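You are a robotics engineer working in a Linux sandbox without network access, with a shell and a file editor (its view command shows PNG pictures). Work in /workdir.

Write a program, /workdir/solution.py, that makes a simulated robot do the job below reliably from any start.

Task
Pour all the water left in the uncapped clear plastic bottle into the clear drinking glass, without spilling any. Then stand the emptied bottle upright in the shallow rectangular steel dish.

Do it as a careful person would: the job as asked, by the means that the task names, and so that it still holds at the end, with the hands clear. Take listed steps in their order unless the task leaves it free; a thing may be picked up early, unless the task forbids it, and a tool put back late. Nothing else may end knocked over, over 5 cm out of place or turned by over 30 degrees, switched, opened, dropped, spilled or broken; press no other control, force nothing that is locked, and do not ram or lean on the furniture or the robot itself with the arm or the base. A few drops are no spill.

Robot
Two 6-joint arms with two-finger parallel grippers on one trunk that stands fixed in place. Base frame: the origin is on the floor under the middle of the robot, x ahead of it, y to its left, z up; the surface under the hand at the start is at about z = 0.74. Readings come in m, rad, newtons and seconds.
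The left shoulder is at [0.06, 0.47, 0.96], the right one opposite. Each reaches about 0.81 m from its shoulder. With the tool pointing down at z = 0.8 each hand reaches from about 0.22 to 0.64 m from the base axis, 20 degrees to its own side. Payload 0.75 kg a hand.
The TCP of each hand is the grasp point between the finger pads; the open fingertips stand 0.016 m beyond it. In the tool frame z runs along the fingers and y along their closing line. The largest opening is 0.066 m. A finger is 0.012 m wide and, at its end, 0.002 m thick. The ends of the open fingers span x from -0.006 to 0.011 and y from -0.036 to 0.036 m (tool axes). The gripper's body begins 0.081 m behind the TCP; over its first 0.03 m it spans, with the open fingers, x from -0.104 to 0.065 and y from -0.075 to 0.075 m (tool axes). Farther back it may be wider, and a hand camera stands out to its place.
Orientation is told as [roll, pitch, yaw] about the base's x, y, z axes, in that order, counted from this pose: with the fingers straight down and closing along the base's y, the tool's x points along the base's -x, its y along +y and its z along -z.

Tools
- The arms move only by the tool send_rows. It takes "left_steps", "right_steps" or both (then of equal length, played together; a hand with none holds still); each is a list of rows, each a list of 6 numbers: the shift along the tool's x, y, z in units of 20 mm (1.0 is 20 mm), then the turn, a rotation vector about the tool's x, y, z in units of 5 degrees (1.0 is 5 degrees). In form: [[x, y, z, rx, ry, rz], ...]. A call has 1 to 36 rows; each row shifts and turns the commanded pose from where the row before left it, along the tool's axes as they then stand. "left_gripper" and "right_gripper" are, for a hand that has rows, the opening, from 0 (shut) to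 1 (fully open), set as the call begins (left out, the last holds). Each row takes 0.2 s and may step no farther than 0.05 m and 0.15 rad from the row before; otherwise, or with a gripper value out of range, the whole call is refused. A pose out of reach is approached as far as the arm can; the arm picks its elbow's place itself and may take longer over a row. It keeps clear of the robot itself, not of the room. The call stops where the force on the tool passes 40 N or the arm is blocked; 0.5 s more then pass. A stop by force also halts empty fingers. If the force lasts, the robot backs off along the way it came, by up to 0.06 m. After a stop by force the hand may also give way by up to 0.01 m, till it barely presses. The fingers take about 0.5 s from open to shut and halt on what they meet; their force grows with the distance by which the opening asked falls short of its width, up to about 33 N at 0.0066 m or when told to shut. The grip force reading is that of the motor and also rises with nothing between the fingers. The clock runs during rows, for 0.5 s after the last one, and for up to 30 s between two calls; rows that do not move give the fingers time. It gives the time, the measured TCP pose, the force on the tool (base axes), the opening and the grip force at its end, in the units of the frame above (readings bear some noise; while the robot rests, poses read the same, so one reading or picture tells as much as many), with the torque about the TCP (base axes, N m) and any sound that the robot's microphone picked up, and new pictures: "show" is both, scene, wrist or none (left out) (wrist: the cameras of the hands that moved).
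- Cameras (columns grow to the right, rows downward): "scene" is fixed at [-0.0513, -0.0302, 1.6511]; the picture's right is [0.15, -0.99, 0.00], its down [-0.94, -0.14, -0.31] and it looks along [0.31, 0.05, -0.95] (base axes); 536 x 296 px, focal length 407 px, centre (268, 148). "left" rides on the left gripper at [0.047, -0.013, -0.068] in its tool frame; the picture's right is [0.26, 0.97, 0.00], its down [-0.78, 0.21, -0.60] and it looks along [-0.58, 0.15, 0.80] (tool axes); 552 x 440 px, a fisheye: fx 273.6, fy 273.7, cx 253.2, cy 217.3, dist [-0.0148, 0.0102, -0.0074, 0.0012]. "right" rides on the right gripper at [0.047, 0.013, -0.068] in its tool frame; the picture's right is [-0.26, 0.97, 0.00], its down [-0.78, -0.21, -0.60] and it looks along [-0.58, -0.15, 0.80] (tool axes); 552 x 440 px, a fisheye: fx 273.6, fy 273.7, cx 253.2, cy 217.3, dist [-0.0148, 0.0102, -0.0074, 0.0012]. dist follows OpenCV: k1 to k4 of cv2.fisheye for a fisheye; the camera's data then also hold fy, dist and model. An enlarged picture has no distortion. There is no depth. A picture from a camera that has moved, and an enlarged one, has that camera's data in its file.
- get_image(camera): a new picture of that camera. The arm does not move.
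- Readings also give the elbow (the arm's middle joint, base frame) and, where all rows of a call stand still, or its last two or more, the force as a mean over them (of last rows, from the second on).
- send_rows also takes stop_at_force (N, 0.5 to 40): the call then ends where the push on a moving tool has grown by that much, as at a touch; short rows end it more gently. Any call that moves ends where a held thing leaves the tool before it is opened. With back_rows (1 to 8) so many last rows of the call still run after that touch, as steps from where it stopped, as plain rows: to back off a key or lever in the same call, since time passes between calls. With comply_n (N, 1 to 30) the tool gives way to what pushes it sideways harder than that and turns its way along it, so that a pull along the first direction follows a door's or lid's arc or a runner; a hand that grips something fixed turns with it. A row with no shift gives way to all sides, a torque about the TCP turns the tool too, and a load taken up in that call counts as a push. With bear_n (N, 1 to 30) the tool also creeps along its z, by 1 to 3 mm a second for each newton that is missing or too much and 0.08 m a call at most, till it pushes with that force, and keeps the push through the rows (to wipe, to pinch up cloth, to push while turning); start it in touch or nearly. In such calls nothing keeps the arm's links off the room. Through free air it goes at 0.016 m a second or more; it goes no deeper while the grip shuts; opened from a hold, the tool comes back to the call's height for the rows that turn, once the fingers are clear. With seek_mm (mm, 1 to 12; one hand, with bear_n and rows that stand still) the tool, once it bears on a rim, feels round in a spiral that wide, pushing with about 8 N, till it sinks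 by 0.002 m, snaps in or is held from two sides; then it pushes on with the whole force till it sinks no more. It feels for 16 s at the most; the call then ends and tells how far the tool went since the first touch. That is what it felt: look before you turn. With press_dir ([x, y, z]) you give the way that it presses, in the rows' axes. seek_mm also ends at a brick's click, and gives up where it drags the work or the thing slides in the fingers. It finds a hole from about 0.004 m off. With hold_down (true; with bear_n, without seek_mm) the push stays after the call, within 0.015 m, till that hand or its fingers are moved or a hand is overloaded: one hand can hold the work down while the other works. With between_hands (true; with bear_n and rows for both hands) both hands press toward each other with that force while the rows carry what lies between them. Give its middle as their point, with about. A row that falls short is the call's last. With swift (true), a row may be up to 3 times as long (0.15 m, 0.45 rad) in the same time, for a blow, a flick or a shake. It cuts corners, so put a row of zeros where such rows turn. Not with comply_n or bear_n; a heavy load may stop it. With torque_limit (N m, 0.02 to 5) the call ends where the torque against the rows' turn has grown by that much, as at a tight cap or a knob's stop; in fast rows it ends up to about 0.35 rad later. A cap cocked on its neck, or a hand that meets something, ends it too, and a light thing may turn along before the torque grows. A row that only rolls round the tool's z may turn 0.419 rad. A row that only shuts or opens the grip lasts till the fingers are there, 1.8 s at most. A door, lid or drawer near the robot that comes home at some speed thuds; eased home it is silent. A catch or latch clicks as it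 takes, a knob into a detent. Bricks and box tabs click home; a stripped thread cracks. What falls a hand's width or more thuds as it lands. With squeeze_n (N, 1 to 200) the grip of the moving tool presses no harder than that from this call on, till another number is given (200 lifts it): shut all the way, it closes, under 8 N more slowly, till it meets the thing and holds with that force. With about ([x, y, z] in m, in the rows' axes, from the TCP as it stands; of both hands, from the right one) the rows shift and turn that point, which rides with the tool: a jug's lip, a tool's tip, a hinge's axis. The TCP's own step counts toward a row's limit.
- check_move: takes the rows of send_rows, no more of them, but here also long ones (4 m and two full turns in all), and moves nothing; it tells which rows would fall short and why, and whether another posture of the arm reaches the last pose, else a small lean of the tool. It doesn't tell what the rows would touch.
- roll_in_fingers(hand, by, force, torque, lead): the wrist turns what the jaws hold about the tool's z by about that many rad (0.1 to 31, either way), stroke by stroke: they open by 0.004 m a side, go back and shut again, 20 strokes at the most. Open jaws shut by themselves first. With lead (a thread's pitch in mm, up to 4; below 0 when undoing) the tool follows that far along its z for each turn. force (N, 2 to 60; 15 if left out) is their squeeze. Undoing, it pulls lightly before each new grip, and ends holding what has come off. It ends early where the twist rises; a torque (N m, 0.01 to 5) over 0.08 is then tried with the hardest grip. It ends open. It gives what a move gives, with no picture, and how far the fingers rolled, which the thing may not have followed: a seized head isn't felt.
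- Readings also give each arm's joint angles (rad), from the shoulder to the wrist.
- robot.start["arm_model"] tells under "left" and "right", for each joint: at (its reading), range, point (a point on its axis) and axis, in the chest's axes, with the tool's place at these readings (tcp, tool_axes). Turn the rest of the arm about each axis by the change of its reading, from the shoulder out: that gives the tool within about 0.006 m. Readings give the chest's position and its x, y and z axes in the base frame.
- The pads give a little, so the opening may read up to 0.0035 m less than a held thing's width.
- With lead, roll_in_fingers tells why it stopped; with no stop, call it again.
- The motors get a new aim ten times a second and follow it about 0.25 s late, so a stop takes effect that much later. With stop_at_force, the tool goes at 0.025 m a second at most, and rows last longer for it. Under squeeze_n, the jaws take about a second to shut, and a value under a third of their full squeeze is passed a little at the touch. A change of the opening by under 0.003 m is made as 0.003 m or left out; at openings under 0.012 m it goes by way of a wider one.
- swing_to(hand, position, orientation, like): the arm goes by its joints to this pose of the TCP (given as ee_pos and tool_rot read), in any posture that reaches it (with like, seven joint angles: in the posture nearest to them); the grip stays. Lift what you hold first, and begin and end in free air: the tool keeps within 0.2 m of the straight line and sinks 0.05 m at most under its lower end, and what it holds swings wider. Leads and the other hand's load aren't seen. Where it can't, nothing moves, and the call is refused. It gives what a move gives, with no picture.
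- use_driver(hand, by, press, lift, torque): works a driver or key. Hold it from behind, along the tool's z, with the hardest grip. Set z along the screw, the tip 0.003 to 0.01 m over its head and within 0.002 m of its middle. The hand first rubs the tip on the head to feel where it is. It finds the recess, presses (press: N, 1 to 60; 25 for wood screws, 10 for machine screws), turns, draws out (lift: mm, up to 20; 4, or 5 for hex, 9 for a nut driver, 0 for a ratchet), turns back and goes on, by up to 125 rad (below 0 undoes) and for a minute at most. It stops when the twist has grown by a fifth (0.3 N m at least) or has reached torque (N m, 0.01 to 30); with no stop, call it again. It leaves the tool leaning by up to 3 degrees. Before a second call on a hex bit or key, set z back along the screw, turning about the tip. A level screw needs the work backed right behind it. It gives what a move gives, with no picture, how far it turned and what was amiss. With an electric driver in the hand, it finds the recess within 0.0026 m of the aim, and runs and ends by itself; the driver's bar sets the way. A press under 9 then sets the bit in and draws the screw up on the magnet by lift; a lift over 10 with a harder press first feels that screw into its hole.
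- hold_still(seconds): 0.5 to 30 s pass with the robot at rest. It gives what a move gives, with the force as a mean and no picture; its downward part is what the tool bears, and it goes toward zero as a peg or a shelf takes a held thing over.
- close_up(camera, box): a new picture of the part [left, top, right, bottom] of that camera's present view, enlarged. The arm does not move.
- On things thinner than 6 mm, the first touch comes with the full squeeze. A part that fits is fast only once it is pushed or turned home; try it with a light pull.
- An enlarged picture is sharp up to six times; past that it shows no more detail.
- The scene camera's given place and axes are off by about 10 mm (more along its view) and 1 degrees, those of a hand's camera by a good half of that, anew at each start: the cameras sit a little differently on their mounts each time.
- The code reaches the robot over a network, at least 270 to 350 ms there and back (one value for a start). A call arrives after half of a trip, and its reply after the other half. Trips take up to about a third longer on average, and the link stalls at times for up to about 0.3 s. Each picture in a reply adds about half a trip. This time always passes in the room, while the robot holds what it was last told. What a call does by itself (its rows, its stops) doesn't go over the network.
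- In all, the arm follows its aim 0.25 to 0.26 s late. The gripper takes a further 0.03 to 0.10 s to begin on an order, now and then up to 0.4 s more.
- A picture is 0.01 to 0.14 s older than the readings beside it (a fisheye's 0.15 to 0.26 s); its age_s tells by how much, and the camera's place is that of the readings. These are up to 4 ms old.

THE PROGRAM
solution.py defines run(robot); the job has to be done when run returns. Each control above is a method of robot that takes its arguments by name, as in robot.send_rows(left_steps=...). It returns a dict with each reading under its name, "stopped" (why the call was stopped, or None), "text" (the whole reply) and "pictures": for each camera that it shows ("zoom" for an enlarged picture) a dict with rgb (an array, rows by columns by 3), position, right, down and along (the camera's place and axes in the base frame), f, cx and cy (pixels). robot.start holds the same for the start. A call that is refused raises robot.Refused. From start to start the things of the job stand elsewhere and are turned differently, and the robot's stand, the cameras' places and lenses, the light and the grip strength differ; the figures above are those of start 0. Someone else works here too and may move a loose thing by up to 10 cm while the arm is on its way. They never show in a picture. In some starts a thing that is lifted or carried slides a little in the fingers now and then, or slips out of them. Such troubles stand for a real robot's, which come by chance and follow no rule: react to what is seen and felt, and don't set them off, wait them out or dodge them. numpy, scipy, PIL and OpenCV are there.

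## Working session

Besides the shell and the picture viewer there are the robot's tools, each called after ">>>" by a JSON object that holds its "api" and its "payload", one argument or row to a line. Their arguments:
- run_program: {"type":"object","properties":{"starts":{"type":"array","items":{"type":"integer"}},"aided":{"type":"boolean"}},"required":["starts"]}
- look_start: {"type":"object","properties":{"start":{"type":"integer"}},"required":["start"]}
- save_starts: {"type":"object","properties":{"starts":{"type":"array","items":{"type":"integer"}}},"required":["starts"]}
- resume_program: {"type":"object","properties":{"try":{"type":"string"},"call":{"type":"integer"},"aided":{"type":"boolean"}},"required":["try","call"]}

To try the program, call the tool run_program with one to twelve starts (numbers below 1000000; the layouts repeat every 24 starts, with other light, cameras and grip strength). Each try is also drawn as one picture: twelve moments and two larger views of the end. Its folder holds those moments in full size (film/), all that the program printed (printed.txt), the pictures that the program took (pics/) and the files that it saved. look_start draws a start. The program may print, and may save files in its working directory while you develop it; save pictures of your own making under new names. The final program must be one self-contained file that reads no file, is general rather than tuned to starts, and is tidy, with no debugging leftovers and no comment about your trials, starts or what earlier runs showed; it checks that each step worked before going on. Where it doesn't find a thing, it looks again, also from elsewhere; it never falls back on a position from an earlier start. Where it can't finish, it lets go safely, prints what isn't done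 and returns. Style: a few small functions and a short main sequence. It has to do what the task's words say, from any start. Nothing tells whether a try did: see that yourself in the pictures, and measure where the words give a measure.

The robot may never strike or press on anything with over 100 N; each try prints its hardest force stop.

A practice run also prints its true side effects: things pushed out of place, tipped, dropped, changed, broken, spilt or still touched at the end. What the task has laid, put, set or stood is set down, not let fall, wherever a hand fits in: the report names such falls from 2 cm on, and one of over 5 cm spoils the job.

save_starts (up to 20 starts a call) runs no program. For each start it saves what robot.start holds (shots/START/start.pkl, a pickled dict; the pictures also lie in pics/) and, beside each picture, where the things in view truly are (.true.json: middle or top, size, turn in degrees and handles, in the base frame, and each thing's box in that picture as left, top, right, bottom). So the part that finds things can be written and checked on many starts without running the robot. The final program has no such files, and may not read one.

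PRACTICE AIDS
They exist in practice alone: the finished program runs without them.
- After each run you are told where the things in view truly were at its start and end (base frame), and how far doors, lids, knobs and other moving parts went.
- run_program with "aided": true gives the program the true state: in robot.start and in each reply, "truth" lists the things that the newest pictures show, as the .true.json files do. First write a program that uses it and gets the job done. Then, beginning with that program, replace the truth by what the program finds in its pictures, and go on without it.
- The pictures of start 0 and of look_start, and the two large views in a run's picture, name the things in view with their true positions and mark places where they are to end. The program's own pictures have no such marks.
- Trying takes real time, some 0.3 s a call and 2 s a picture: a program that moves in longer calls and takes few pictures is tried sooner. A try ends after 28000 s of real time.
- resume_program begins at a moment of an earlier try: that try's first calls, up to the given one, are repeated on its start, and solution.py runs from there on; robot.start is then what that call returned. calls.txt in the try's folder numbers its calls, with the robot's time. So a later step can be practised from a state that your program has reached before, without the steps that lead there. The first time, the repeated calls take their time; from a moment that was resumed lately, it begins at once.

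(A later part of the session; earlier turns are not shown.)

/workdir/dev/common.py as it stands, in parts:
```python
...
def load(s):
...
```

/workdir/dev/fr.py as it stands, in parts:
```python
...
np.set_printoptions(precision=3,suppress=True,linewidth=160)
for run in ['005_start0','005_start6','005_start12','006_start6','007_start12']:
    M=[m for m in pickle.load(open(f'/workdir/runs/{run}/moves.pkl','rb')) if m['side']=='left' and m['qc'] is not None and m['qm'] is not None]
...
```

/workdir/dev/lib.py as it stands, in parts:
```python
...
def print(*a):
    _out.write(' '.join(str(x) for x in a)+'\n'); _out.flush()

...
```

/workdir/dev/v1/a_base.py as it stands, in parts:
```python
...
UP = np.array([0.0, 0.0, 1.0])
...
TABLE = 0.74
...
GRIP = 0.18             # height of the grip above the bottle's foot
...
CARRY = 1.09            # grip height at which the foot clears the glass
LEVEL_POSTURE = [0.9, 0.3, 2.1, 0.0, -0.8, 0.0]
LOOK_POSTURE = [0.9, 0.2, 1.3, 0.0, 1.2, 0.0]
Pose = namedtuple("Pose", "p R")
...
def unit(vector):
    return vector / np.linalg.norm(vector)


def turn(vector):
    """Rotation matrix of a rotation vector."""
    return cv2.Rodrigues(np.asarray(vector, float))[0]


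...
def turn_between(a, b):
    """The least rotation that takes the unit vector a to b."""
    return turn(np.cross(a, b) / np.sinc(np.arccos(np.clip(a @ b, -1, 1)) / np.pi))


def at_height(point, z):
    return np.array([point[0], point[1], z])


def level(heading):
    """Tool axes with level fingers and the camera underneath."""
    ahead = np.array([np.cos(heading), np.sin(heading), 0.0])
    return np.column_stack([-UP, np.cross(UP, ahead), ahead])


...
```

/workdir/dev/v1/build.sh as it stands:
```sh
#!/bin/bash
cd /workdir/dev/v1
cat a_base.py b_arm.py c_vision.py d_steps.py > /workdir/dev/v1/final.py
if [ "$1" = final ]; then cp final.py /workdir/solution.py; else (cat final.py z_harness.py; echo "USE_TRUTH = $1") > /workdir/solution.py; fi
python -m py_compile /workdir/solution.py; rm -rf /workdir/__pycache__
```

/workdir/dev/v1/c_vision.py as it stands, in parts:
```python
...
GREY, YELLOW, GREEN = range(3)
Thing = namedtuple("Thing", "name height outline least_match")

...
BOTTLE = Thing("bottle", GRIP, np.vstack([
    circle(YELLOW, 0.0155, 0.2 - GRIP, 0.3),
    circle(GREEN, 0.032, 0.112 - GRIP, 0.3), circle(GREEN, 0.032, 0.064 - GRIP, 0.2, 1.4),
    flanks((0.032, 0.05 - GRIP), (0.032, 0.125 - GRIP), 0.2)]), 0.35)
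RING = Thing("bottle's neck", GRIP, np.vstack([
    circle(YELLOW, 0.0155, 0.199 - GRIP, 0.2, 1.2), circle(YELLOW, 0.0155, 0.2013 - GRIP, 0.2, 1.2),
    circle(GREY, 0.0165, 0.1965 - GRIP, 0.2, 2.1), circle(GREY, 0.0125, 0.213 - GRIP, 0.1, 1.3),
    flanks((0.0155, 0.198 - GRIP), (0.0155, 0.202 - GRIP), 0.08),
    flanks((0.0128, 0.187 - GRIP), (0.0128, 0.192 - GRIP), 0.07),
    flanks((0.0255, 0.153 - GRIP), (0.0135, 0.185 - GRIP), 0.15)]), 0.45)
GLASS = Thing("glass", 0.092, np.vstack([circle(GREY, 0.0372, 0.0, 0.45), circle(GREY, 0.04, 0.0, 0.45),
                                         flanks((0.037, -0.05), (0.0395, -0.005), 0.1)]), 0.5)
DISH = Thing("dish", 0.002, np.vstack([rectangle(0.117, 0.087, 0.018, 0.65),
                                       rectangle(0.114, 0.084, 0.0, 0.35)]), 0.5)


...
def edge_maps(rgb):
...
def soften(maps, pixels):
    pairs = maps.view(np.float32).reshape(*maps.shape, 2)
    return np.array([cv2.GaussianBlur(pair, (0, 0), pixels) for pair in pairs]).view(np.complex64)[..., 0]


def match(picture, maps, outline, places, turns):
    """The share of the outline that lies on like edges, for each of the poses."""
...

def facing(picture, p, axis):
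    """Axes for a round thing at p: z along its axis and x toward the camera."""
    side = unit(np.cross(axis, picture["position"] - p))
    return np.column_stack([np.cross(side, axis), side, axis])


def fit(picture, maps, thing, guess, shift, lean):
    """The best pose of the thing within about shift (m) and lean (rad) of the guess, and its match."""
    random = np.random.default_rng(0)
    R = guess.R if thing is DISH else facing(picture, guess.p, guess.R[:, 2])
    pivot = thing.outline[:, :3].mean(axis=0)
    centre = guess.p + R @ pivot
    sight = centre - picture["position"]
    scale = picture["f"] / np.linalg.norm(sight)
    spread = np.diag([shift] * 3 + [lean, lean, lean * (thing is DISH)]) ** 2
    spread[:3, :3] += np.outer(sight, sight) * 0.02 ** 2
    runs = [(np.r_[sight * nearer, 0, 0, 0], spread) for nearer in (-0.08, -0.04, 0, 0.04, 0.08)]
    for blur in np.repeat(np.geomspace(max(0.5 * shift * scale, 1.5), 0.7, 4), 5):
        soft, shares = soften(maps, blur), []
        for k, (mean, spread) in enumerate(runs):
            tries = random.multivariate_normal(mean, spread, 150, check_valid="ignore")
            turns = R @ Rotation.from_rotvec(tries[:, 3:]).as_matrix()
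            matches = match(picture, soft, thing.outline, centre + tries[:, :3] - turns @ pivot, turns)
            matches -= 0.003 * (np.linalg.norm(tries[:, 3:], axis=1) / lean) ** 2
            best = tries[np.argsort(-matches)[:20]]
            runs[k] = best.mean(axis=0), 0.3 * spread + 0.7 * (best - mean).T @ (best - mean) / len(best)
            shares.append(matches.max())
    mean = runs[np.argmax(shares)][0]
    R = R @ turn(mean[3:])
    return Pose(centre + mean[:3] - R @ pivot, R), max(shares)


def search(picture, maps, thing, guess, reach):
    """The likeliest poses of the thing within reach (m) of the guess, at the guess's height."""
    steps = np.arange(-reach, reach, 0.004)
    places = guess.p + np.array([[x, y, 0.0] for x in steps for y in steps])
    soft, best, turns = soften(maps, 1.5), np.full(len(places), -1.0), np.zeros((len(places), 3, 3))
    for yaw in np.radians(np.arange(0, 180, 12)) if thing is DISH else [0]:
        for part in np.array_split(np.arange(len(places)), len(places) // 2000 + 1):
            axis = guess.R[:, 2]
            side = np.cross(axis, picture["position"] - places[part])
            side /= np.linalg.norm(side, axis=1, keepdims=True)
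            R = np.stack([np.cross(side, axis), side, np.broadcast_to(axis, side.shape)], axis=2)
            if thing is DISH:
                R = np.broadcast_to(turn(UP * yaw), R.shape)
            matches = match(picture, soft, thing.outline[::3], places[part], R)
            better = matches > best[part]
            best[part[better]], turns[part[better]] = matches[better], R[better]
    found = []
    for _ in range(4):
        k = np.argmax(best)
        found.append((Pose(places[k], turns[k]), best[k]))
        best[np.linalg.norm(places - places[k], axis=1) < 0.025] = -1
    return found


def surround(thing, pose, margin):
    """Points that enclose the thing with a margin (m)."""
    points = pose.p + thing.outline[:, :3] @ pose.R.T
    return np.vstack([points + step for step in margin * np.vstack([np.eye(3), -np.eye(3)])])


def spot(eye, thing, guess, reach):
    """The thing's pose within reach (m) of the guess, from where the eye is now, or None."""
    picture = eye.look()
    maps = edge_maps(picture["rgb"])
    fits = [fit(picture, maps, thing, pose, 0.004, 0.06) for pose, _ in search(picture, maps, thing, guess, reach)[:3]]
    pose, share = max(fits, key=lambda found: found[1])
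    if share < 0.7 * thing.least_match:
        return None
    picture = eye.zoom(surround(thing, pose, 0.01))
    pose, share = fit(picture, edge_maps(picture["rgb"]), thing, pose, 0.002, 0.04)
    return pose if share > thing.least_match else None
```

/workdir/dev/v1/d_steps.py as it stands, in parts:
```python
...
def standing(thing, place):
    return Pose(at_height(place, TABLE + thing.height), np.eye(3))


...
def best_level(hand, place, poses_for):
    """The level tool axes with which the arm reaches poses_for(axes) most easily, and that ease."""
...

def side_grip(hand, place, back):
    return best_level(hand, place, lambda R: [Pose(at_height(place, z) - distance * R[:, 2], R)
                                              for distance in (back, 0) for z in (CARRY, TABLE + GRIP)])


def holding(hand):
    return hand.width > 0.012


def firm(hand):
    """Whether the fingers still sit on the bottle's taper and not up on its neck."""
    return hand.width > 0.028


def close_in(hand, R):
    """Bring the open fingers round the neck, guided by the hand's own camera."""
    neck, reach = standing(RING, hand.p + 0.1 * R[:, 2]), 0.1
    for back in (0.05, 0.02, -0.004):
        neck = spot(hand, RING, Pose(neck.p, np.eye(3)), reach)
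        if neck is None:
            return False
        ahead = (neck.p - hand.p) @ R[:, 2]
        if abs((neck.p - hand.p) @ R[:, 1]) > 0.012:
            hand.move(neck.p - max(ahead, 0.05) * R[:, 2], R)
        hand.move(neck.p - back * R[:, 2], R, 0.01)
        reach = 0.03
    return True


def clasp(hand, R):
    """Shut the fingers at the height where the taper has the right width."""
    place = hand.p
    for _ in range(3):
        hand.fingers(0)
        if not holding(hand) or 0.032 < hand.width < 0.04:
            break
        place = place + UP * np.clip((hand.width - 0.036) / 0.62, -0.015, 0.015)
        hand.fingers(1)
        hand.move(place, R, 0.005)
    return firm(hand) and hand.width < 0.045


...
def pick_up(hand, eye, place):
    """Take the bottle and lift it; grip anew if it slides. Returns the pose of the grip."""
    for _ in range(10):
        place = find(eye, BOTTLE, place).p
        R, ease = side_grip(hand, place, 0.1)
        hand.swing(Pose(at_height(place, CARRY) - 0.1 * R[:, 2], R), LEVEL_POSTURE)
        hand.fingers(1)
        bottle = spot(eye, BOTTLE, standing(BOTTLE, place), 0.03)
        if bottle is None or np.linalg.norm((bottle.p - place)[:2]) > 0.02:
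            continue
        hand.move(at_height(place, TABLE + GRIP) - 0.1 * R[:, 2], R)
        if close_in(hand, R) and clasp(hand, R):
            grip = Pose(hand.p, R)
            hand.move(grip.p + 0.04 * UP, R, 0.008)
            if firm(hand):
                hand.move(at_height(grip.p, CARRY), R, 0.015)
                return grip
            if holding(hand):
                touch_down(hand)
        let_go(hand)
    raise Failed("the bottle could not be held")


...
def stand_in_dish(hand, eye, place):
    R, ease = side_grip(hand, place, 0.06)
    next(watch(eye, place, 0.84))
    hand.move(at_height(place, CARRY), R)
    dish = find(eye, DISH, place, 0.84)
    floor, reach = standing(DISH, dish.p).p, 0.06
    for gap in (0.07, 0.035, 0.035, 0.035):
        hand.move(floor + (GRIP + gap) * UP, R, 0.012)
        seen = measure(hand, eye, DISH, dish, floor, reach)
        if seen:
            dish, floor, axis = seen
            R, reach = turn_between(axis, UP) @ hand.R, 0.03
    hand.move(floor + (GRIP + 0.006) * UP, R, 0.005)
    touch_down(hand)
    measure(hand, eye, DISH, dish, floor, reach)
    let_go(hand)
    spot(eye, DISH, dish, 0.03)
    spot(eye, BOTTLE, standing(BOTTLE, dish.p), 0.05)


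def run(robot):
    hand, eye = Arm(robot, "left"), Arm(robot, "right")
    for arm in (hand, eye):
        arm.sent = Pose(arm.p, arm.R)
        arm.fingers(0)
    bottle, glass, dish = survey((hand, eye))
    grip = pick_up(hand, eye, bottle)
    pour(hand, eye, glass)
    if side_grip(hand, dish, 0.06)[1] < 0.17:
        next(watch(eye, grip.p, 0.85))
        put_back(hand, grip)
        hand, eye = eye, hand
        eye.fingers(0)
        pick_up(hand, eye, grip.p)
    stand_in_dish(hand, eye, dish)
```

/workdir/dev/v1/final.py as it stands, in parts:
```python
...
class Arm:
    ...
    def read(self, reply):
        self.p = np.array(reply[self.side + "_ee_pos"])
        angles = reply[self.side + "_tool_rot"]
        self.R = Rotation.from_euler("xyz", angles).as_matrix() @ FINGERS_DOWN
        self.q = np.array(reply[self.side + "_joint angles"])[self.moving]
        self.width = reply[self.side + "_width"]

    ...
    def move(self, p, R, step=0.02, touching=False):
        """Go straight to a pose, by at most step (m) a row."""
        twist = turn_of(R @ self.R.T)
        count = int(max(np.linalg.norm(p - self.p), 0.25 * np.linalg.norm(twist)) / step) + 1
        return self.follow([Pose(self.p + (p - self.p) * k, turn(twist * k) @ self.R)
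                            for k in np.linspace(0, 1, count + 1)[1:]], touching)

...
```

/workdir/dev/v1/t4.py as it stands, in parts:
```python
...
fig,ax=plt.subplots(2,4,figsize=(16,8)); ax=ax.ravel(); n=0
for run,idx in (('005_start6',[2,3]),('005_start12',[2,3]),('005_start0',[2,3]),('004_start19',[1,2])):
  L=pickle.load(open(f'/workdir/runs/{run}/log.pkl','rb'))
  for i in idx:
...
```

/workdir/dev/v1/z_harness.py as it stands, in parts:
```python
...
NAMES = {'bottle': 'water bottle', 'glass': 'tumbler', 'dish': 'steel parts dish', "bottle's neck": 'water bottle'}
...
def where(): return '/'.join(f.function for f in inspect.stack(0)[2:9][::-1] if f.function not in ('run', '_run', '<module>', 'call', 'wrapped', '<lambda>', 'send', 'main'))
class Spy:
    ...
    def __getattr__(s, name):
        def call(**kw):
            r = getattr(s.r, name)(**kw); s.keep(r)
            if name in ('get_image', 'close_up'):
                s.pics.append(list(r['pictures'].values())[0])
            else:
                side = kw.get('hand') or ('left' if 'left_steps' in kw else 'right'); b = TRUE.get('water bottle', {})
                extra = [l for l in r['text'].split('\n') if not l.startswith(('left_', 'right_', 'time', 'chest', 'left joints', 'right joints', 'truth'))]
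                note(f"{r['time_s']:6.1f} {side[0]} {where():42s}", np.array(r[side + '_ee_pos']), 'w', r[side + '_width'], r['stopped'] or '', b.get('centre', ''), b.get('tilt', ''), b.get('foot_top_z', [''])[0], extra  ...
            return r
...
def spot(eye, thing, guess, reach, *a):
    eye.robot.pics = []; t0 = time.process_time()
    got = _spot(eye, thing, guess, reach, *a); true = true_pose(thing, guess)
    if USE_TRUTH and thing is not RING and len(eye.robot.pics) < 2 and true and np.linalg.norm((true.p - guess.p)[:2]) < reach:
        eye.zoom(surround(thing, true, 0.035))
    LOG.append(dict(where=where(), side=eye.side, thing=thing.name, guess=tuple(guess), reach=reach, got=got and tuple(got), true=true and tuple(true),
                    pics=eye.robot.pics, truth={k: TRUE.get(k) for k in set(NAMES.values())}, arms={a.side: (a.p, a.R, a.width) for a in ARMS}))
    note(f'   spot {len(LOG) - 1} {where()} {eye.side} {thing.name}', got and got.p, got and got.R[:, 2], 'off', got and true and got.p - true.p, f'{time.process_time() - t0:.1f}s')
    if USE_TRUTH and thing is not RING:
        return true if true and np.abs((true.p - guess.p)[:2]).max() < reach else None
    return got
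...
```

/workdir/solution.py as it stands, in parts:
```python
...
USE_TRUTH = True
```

View /workdir/dev/w.png

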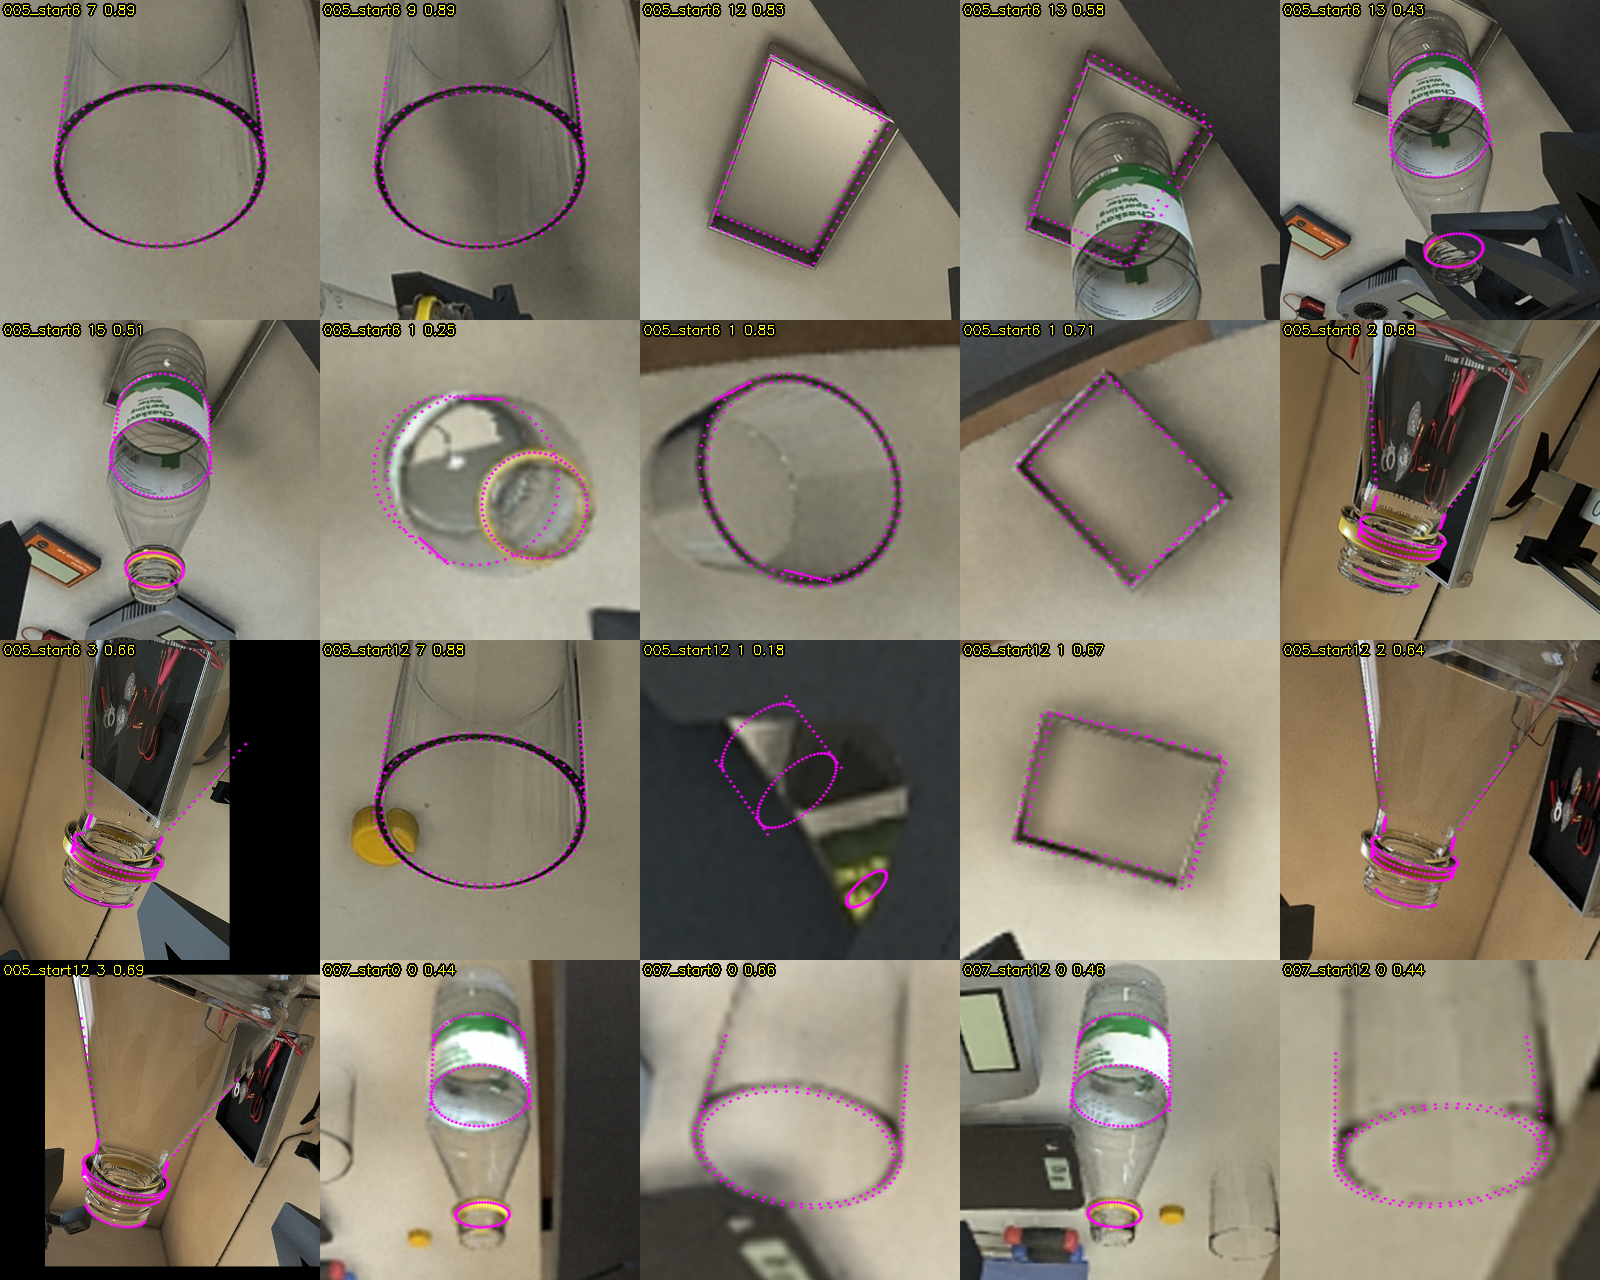

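```bash
cd /workdir/dev/v1 && python - <<'EOF'
s=open('c_vision.py').read()
a=s.index('RING = Thing'); b=s.index('GLASS = Thing'); s=s[:a]+s[b:]
s=s.replace('"name height outline least_match"','"name height outline turns least_match"')
s=s.replace("(0.032, 0.125 - GRIP), 0.2)]), 0.35)","(0.032, 0.125 - GRIP), 0.2)]),\n    [[lean, 0, 0] for lean in (-0.16, -0.08, 0, 0.08, 0.16)], 0.3)")
s=s.replace("(0.0395, -0.005), 0.1)]), 0.5)","(0.0395, -0.005), 0.1)]), [[0, 0, 0]], 0.5)")
s=s.replace("0.0, 0.35)]), 0.5)","0.0, 0.35)]),\n             [[0, 0, yaw] for yaw in np.radians(range(0, 180, 10))], 0.45)")
a=s.index('def facing'); b=s.index('def fit')
s=s[:a]+'''def facing(picture, places, axis):
    """Axes for things at these places: z along the axis and x toward the camera."""
    side = unit(np.cross(axis, picture["position"] - places))
    return np.stack([np.cross(side, axis), side, axis + 0 * side], axis=-1)


'''+s[b:]
s=s.replace("            matches -= 0.003 * (np.linalg.norm(tries[:, 3:], axis=1) / lean) ** 2\n","            matches -= (tries / np.repeat([0.06 * np.linalg.norm(sight), lean], 3)) ** 2 @ np.full(6, 0.003)\n")
s=s.replace("""    for blur in np.repeat(np.geomspace(max(0.5 * shift * scale, 1.5), 0.7, 4), 5):
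        soft, shares = soften(maps, blur), []
""","""    softs = [soften(maps, blur) for blur in np.geomspace(max(0.5 * shift * scale, 1.5), 0.7, 4)]
    for level_of_detail in np.repeat(range(4), 5):
        soft, shares = softs[level_of_detail], []
""")
a=s.index('def search'); b=s.index('def surround')
s=s[:a]+'''def search(picture, maps, thing, guess, reach):
    """The three likeliest poses of the thing within reach (m) of the guess."""
    sight = guess.p - picture["position"]
    distance, view = np.linalg.norm(sight), facing(picture, guess.p + UP, unit(sight))
    steps = [np.arange(-1.5 * reach - 0.02, 1.5 * reach + 0.02, distance * share) for share in (0.011, 0.011, 0.07)]
    offsets = np.stack(np.meshgrid(*steps), axis=-1).reshape(-1, 3) @ view.T
    places = guess.p + offsets[(abs(offsets) < [reach, reach, 0.03]).all(axis=1)]
    soft, outline = soften(maps, 1.6), thing.outline[::3]
    turns = np.array([turn(vector) for vector in thing.turns])
    axes = facing(picture, places, guess.R[:, 2])
    parts = np.array_split(np.arange(len(places)), len(places) // 1000 + 1)
    matches = np.hstack([[match(picture, soft, outline, places[part], axes[part] @ R) for R in turns]
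                         for part in parts])
    found = []
    for _ in range(3):
        j, k = np.unravel_index(np.argmax(matches), matches.shape)
        found.append(Pose(places[k], axes[k] @ turns[j]))
        matches[:, np.linalg.norm(np.cross(places - places[k], unit(places[k] - picture["position"])), axis=1) < 0.015] = -1
    return found


'''+s[b:]
s=s.replace("for pose, _ in search(picture, maps, thing, guess, reach)[:3]]","for pose in search(picture, maps, thing, guess, reach)]")
open('c_vision.py','w').write(s)
s=open('a_base.py').read()
s=s.replace("return vector / np.linalg.norm(vector)","return vector / np.linalg.norm(vector, axis=-1, keepdims=True)")
open('a_base.py','w').write(s)
s=open('d_steps.py').read()
a=s.index('def side_grip'); b=s.index('def holding')
s=s[:a]+'''def behind(place, R, distance, dip=0.0):
    """The pose that far behind the place, with the fingers dipped (rad) from the level axes R."""
    return Pose(place - distance * R[:, 2], R @ turn([0, dip, 0]))


def axes_to_pick(hand, place):
    high, low = at_height(place, CARRY), at_height(place, TABLE + GRIP)
    return best_level(hand, place, lambda R: [behind(high, R, 0.13), behind(low, R, 0.13, DIP),
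                                              behind(low, R, 0.07, DIP), Pose(low, R), Pose(high, R)])


def axes_to_put(hand, place):
    return best_level(hand, place, lambda R: [behind(at_height(place, z), R, distance)
                                              for distance in (0.06, 0) for z in (CARRY, TABLE + GRIP)])


'''+s[b:]
a=s.index('def close_in'); b=s.index('def clasp')
s=s[:a]+'''def close_in(hand, place, R):
    """Bring the open fingers round the bottle, guided by the hand's own camera."""
    bottle = standing(BOTTLE, place)
    for distance, reach in ((0.13, 0.11), (0.07, 0.02)):
        hand.move(*behind(bottle.p, R, distance, DIP))
        bottle = spot(hand, BOTTLE, bottle, reach)
        if bottle is None:
            return False
    R = turn_between(UP, bottle.R[:, 2]) @ R
    hand.move(*behind(bottle.p, R, 0.05))
    hand.move(*behind(bottle.p, R, -0.004), 0.01)
    return True


'''+s[b:]
s=s.replace('''def clasp(hand, R):
    """Shut the fingers at the height where the taper has the right width."""
    place = hand.p''','''def clasp(hand):
    """Shut the fingers at the height where the taper has the right width."""
    place, R = hand.p, hand.R''')
s=s.replace("R, ease = side_grip(hand, place, 0.1)","R, ease = axes_to_pick(hand, place)").replace("Pose(at_height(place, CARRY) - 0.1 * R[:, 2], R)","behind(at_height(place, CARRY), R, 0.13)")
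s=s.replace("""        hand.move(at_height(place, TABLE + GRIP) - 0.1 * R[:, 2], R)
        if close_in(hand, R) and clasp(hand, R):
            grip = Pose(hand.p, R)
            hand.move(grip.p + 0.04 * UP, R, 0.008)
            if firm(hand):
                hand.move(at_height(grip.p, CARRY), R, 0.015)""","""        if close_in(hand, place, R) and clasp(hand):
            grip = Pose(hand.p, hand.R)
            hand.move(grip.p + 0.04 * UP, grip.R, 0.008)
            if firm(hand):
                hand.move(at_height(grip.p, CARRY), grip.R, 0.015)""")
s=s.replace("side_grip(hand, place, 0.06)","axes_to_put(hand, place)").replace("side_grip(hand, dish, 0.06)","axes_to_put(hand, dish)")
open('d_steps.py','w').write(s)
s=open('a_base.py').read()
s=s.replace("LEVEL_POSTURE =","DIP = np.radians(25)    # dip of the fingers at which their camera sees the whole bottle\nLEVEL_POSTURE =")
open('a_base.py','w').write(s)
s=open('z_harness.py').read()
s=s.replace("thing is not RING and len","not own and len").replace("if USE_TRUTH and thing is not RING:","if USE_TRUTH and not (own and got):").replace("    eye.robot.pics = []; t0","    own = 'close_in' in where(); eye.robot.pics = []; t0")
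open('z_harness.py','w').write(s)
EOF
cat > t1.py <<'EOF'
from vis import *
R=level(0.3); print((R@turn([0,DIP,0]))[:,2])
for run,idx in (('005_start6',[(7,GLASS),(13,DISH),(13,BOTTLE),(1,DISH)]),('007_start0',[(0,BOTTLE),(0,GLASS)]),('007_start12',[(0,BOTTLE),(0,GLASS)])):
    L=pickle.load(open(f'/workdir/runs/{run}/log.pkl','rb'))
    for i,th in idx:
        pic=L[i]['pic']; t=[x for x in L[i]['truth'] if x['name']==NAMES[th.name] and 'centre' in x][0]
        g=Pose(at_height(t['centre'],t['foot_top_z'][0]+th.height),np.eye(3)); t0=time.time()
        maps=edge_maps(pic['rgb']); c=search(pic,maps,th,g,0.24); t1=time.time()
        res=[fit(pic,maps,th,P,0.004,0.06) for P in c]; P,m=max(res,key=lambda r:r[1])
        print(run,i,th.name,np.array([s for _,s in res]),P.p-g.p,P.R[:,2],round(t1-t0,1),round(time.time()-t1,1))
EOF
python t1.py; ./build.sh True
```

```text
[ 0.866  0.268 -0.423]
005_start6 7 glass [0.89  0.437 0.4  ] [-0.005 -0.006 -0.007] [0.008 0.002 1.   ] 0.3 0.8
005_start6 13 dish [0.576 0.351 0.356] [-0.003  0.007 -0.023] [ 0.002 -0.081  0.997] 2.1 0.6
005_start6 13 bottle [0.414 0.393 0.336] [-0.009  0.005 -0.006] [-0.017  0.057  0.998] 4.8 0.8
005_start6 1 dish [0.73  0.714 0.728] [-0.009 -0.005 -0.011] [-0.002  0.033  0.999] 1.1 0.6
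007_start0 0 bottle [0.434 0.4   0.275] [-0.007 -0.011 -0.018] [0.007 0.05  0.999] 1.5 0.8
007_start0 0 glass [0.661 0.546 0.564] [-0.007 -0.006 -0.022] [0.018 0.052 0.999] 0.1 0.7
007_start12 0 bottle [0.462 0.35  0.448] [ 0.009  0.016 -0.011] [0.047 0.014 0.999] 1.5 0.9
007_start12 0 glass [0.526 0.432 0.382] [ 0.223 -0.052  0.023] [ 0.061 -0.042  0.997] 0.1 0.8
```

>>> {"api": "run_program", "payload": {
  "starts": [1,12,19],
  "aided": true
}}

```text
start 1: the program ran to its end; ended at 66 s after 32 calls; force stops 0; side effects: water bottle tipped; water bottle is still touched; picture: runs/008_start1/film.png
truly, at the start (base frame, m): water bottle middle [0.285, 0.097, 0.846], turned -37.0 degrees; tumbler middle [0.365, 0.346, 0.786], turned -41.0 degrees; steel parts dish top [0.464, -0.115, 0.742], turned -53.0 degrees; kitchen scale tare button middle [0.529, 0.285, 0.759], slid to -0.0 (shut 0.0, open 0.002); lid middle [0.4, 0.45, 0.746], turned -90.0 degrees; kitchen scale middle [0.615, 0.34, 0.749], turned -90.0 degrees; rudder gimbal middle [0.632, 0.147, 0.777], turned to 0.0 degrees (shut 0.0, open 26.0); steel parts dish middle [0.464, -0.115, 0.75], turned -53.0 degrees; radio transmitter middle [0.634, 0.1, 0.768], turned -90.0 degrees; elevator stick middle [0.632, 0.053, 0.81], turned to 0.0 degrees (shut 0.0, open 26.0); aileron gimbal middle [0.632, 0.053, 0.777], turned to 0.0 degrees (shut 0.0, open 26.0); steel box latch middle [0.745, 0.23, 0.817], turned to -0.0 degrees (shut 0.0, open 110.0); checker step key middle [0.562, -0.138, 0.759], slid to -0.0 (shut 0.0, open 0.002); cross screwdriver middle [0.625, 0.505, 0.755], turned -2.0 degrees
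truly, at the end (base frame, m): water bottle middle [0.474, 0.411, 0.922], turned -9.0 degrees; tumbler middle [0.365, 0.346, 0.786], turned -41.0 degrees; steel parts dish top [0.464, -0.115, 0.742], turned -53.0 degrees; lid middle [0.4, 0.45, 0.746], turned -90.0 degrees; kitchen scale middle [0.615, 0.34, 0.749], turned -90.0 degrees; cross screwdriver middle [0.625, 0.505, 0.755], turned -2.0 degrees; throttle stick middle [0.618, 0.147, 0.806], turned to -26.0 degrees (shut -26.0, open 26.0); rudder gimbal middle [0.632, 0.147, 0.777], turned to 0.0 degrees (shut 0.0, open 26.0); nut driver middle [0.635, 0.552, 0.755], turned 0.0 degrees; radio transmitter middle [0.634, 0.1, 0.768], turned -90.0 degrees; steel box latch middle [0.745, 0.23, 0.817], turned to -0.0 degrees (shut 0.0, open 110.0); elevator stick middle [0.632, 0.053, 0.81], turned to 0.0 degrees (shut 0.0, open 26.0); aileron gimbal middle [0.632, 0.053, 0.777], turned to 0.0 degrees (shut 0.0, open 26.0); steel parts dish middle [0.464, -0.115, 0.75], turned -53.0 degrees; insulating tape middle [0.772, 0.5, 0.749], turned -90.0 degrees
truly, parts that move: kitchen scale tare button slides from 0 (shut) to 2 (open) mm: -0 at the start, -0 to -0 on the way, -0 at the end; rudder gimbal turns from 0 (shut) to 26 (open) degrees: 0 at the start, 0 to 0 on the way, 0 at the end; elevator stick turns from 0 (shut) to 26 (open) degrees: 0 at the start, 0 to 0 on the way, 0 at the end; aileron gimbal turns from 0 (shut) to 26 (open) degrees: 0 at the start, 0 to 0 on the way, 0 at the end; steel box latch turns from 0 (shut) to 110 (open) degrees: -0 at the start, -0 to -0 on the way, -0 at the end; checker step key slides from 0 (shut) to 2 (open) mm: -0 at the start, -0 to -0 on the way, -0 at the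 end; throttle stick turns from -26 (shut) to 26 (open) degrees: -26 at the start, -26 to -26 on the way, -26 at the end; transmitter power switch slides from 0 (shut) to 10 (open) mm: 0 at the start, 0 to 0 on the way, 0 at the end
Traceback (most recent call last):
  File "solution.py", line 681, in run
    try: _run(Spy(robot))
         ~~~~^^^^^^^^^^^^
  File "solution.py", line 614, in run
    pour(hand, eye, glass)
    ~~~~^^^^^^^^^^^^^^^^^^
  File "solution.py", line 574, in pour
    glass, reach = find(eye, GLASS, place, 0.9), 0.06
                   ~~~~^^^^^^^^^^^^^^^^^^^^^^^^
  File "solution.py", line 410, in find
    raise Failed(f"the {thing.name} was not found again")
<run_path>.Failed: the glass was not found again

start 12: the program ran to its end; ended at 26 s after 16 calls; force stops 0; side effects: none; picture: runs/008_start12/film.png
truly, at the start (base frame, m): water bottle middle [0.402, 0.102, 0.846], turned 32.0 degrees; tumbler middle [0.276, 0.354, 0.786], turned 81.0 degrees; steel parts dish top [0.312, -0.212, 0.742], turned 64.0 degrees; steel parts dish middle [0.312, -0.212, 0.75], turned 64.0 degrees; checker step key middle [0.512, -0.138, 0.759], slid to -0.0 (shut 0.0, open 0.002); cell checker middle [0.53, -0.11, 0.749], turned -90.0 degrees; kitchen scale tare button middle [0.479, 0.285, 0.759], slid to -0.0 (shut 0.0, open 0.002); aileron gimbal middle [0.582, 0.053, 0.777], turned to 0.0 degrees (shut 0.0, open 26.0); rudder gimbal middle [0.582, 0.147, 0.777], turned to 0.0 degrees (shut 0.0, open 26.0); radio transmitter middle [0.584, 0.1, 0.768], turned -90.0 degrees; checker lead middle [0.599, -0.15, 0.743]; lid middle [0.35, 0.45, 0.746], turned -90.0 degrees; kitchen scale middle [0.565, 0.34, 0.749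], turned -90.0 degrees; checker plug middle [0.629, -0.206, 0.745], turned 175.0 degrees; three-cell battery pack middle [0.528, -0.345, 0.754], turned -76.0 degrees; steel box latch middle [0.695, 0.23, 0.817], turned to -0.0 degrees (shut 0.0, open 110.0)
truly, at the end (base frame, m): water bottle middle [0.402, 0.102, 0.846], turned 32.0 degrees; tumbler middle [0.276, 0.354, 0.786], turned 81.0 degrees; steel parts dish top [0.312, -0.212, 0.742], turned 64.0 degrees; lid middle [0.35, 0.45, 0.746], turned -90.0 degrees; kitchen scale tare button middle [0.479, 0.285, 0.759], slid to -0.0 (shut 0.0, open 0.002); checker step key middle [0.512, -0.138, 0.759], slid to -0.0 (shut 0.0, open 0.002); cross screwdriver middle [0.575, 0.505, 0.755], turned -2.0 degrees; steel parts dish middle [0.312, -0.212, 0.75], turned 64.0 degrees; cell checker middle [0.53, -0.11, 0.749], turned -90.0 degrees; kitchen scale middle [0.565, 0.34, 0.749], turned -90.0 degrees; elevator stick middle [0.582, 0.053, 0.81], turned to 0.0 degrees (shut 0.0, open 26.0); nut driver middle [0.585, 0.552, 0.755], turned 0.0 degrees; motor hold switch middle [0.628, 0.034, 0.804], turned to 18.0 degrees (shut -18.0, open 18.0); checker lead middle [0.599, -0.15, 0.743]; aileron gimbal middle [0.582, 0.053, 0.777], turned to 0.0 degrees (shut 0.0, open 26.0); three-cell battery pack middle [0.528, -0.345, 0.754], turned -76.0 degrees
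truly, parts that move: checker step key slides from 0 (shut) to 2 (open) mm: -0 at the start, -0 to -0 on the way, -0 at the end; kitchen scale tare button slides from 0 (shut) to 2 (open) mm: -0 at the start, -0 to -0 on the way, -0 at the end; aileron gimbal turns from 0 (shut) to 26 (open) degrees: 0 at the start, 0 to 0 on the way, 0 at the end; rudder gimbal turns from 0 (shut) to 26 (open) degrees: 0 at the start, 0 to 0 on the way, 0 at the end; steel box latch turns from 0 (shut) to 110 (open) degrees: -0 at the start, -0 to -0 on the way, -0 at the end; elevator stick turns from 0 (shut) to 26 (open) degrees: 0 at the start, 0 to 0 on the way, 0 at the end; throttle stick turns from -26 (shut) to 26 (open) degrees: -26 at the start, -26 to -26 on the way, -26 at the end; transmitter power switch slides from 0 (shut) to 10 (open) mm: 0 at the start, 0 to 0 on the way, 0 at the end
sition=self.sent.p.tolist(),
              ~~~~~~~~~~~~~~~~~~~^^^^^^^^^^^^^^^^^^^^^^^^^^^^^^^^^^^^^^^^^^^^^^^
                                  orientation=angles.tolist(), like=like.tolist()))
                                  ^^^^^^^^^^^^^^^^^^^^^^^^^^^^^^^^^^^^^^^^^^^^^^^^
  File "solution.py", line 639, in call
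    r = getattr(s.r, name)(**kw); s.keep(r)
           ~~~~~~~~~~~~^^
Refused: it found no way there; nothing moved

start 19: the program ran to its end; ended at 216 s after 122 calls; force stops 0; side effects: water bottle is still touched; picture: runs/008_start19/film.png
truly, at the start (base frame, m): water bottle middle [0.432, -0.005, 0.846], turned -64.0 degrees; tumbler middle [0.392, 0.144, 0.786], turned 124.0 degrees; steel parts dish top [0.426, -0.25, 0.742], turned 172.0 degrees; steel parts dish middle [0.426, -0.25, 0.75], turned 172.0 degrees; throttle stick middle [0.618, 0.147, 0.806], turned to -26.0 degrees (shut -26.0, open 26.0); kitchen scale tare button middle [0.529, 0.285, 0.759], slid to -0.0 (shut 0.0, open 0.002); cell checker middle [0.58, -0.11, 0.749], turned -90.0 degrees; elevator stick middle [0.632, 0.053, 0.81], turned to 0.0 degrees (shut 0.0, open 26.0); radio transmitter middle [0.634, 0.1, 0.768], turned -90.0 degrees; rudder gimbal middle [0.632, 0.147, 0.777], turned to 0.0 degrees (shut 0.0, open 26.0); aileron gimbal middle [0.632, 0.053, 0.777], turned to 0.0 degrees (shut 0.0, open 26.0); lid middle [0.4, 0.45, 0.746], turned -90.0 degrees; three-cell battery pack middle [0.578, -0.345, 0.754], turned -76.0 degrees; checker lead middle [0.649, -0.15, 0.743]; kitchen scale middle [0.615, 0.34, 0.749], turned -90.0 degrees
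truly, at the end (base frame, m): water bottle middle [0.435, -0.012, 1.023], turned -63.0 degrees; tumbler middle [0.392, 0.144, 0.786], turned 124.0 degrees; steel parts dish top [0.426, -0.25, 0.742], turned 172.0 degrees; elevator stick middle [0.632, 0.053, 0.81], turned to 0.0 degrees (shut 0.0, open 26.0); transmitter power switch middle [0.592, 0.105, 0.79], slid to 0.0 (shut 0.0, open 0.01); throttle stick middle [0.618, 0.147, 0.806], turned to -26.0 degrees (shut -26.0, open 26.0); aileron gimbal middle [0.632, 0.053, 0.777], turned to 0.0 degrees (shut 0.0, open 26.0); motor hold switch middle [0.678, 0.034, 0.804], turned to 18.0 degrees (shut -18.0, open 18.0); cell checker middle [0.58, -0.11, 0.749], turned -90.0 degrees; radio transmitter middle [0.634, 0.1, 0.768], turned -90.0 degrees; kitchen scale tare button middle [0.529, 0.285, 0.759], slid to -0.0 (shut 0.0, open 0.002); rudder gimbal middle [0.632, 0.147, 0.777], turned to 0.0 degrees (shut 0.0, open 26.0); steel parts dish middle [0.426, -0.25, 0.75], turned 172.0 degrees; checker lead middle [0.649, -0.15, 0.743]; kitchen scale middle [0.615, 0.34, 0.749], turned -90.0 degrees; lid middle [0.4, 0.45, 0.746], turned -90.0 degrees
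truly, parts that move: throttle stick turns from -26 (shut) to 26 (open) degrees: -26 at the start, -26 to -26 on the way, -26 at the end; kitchen scale tare button slides from 0 (shut) to 2 (open) mm: -0 at the start, -0 to -0 on the way, -0 at the end; elevator stick turns from 0 (shut) to 26 (open) degrees: 0 at the start, 0 to 0 on the way, 0 at the end; rudder gimbal turns from 0 (shut) to 26 (open) degrees: 0 at the start, 0 to 0 on the way, 0 at the end; aileron gimbal turns from 0 (shut) to 26 (open) degrees: 0 at the start, 0 to 0 on the way, 0 at the end; checker step key slides from 0 (shut) to 2 (open) mm: -0 at the start, -0 to -0 on the way, -0 at the end; steel box latch turns from 0 (shut) to 110 (open) degrees: -0 at the start, -0 to -0 on the way, -0 at the end; transmitter power switch slides from 0 (shut) to 10 (open) mm: 0 at the start, 0 to 0 on the way, 0 at the end
sition=self.sent.p.tolist(),
              ~~~~~~~~~~~~~~~~~~~^^^^^^^^^^^^^^^^^^^^^^^^^^^^^^^^^^^^^^^^^^^^^^^
                                  orientation=angles.tolist(), like=like.tolist()))
                                  ^^^^^^^^^^^^^^^^^^^^^^^^^^^^^^^^^^^^^^^^^^^^^^^^
  File "solution.py", line 639, in call
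    r = getattr(s.r, name)(**kw); s.keep(r)
           ~~~~~~~~~~~~^^
Refused: it found no way there; nothing moved
```

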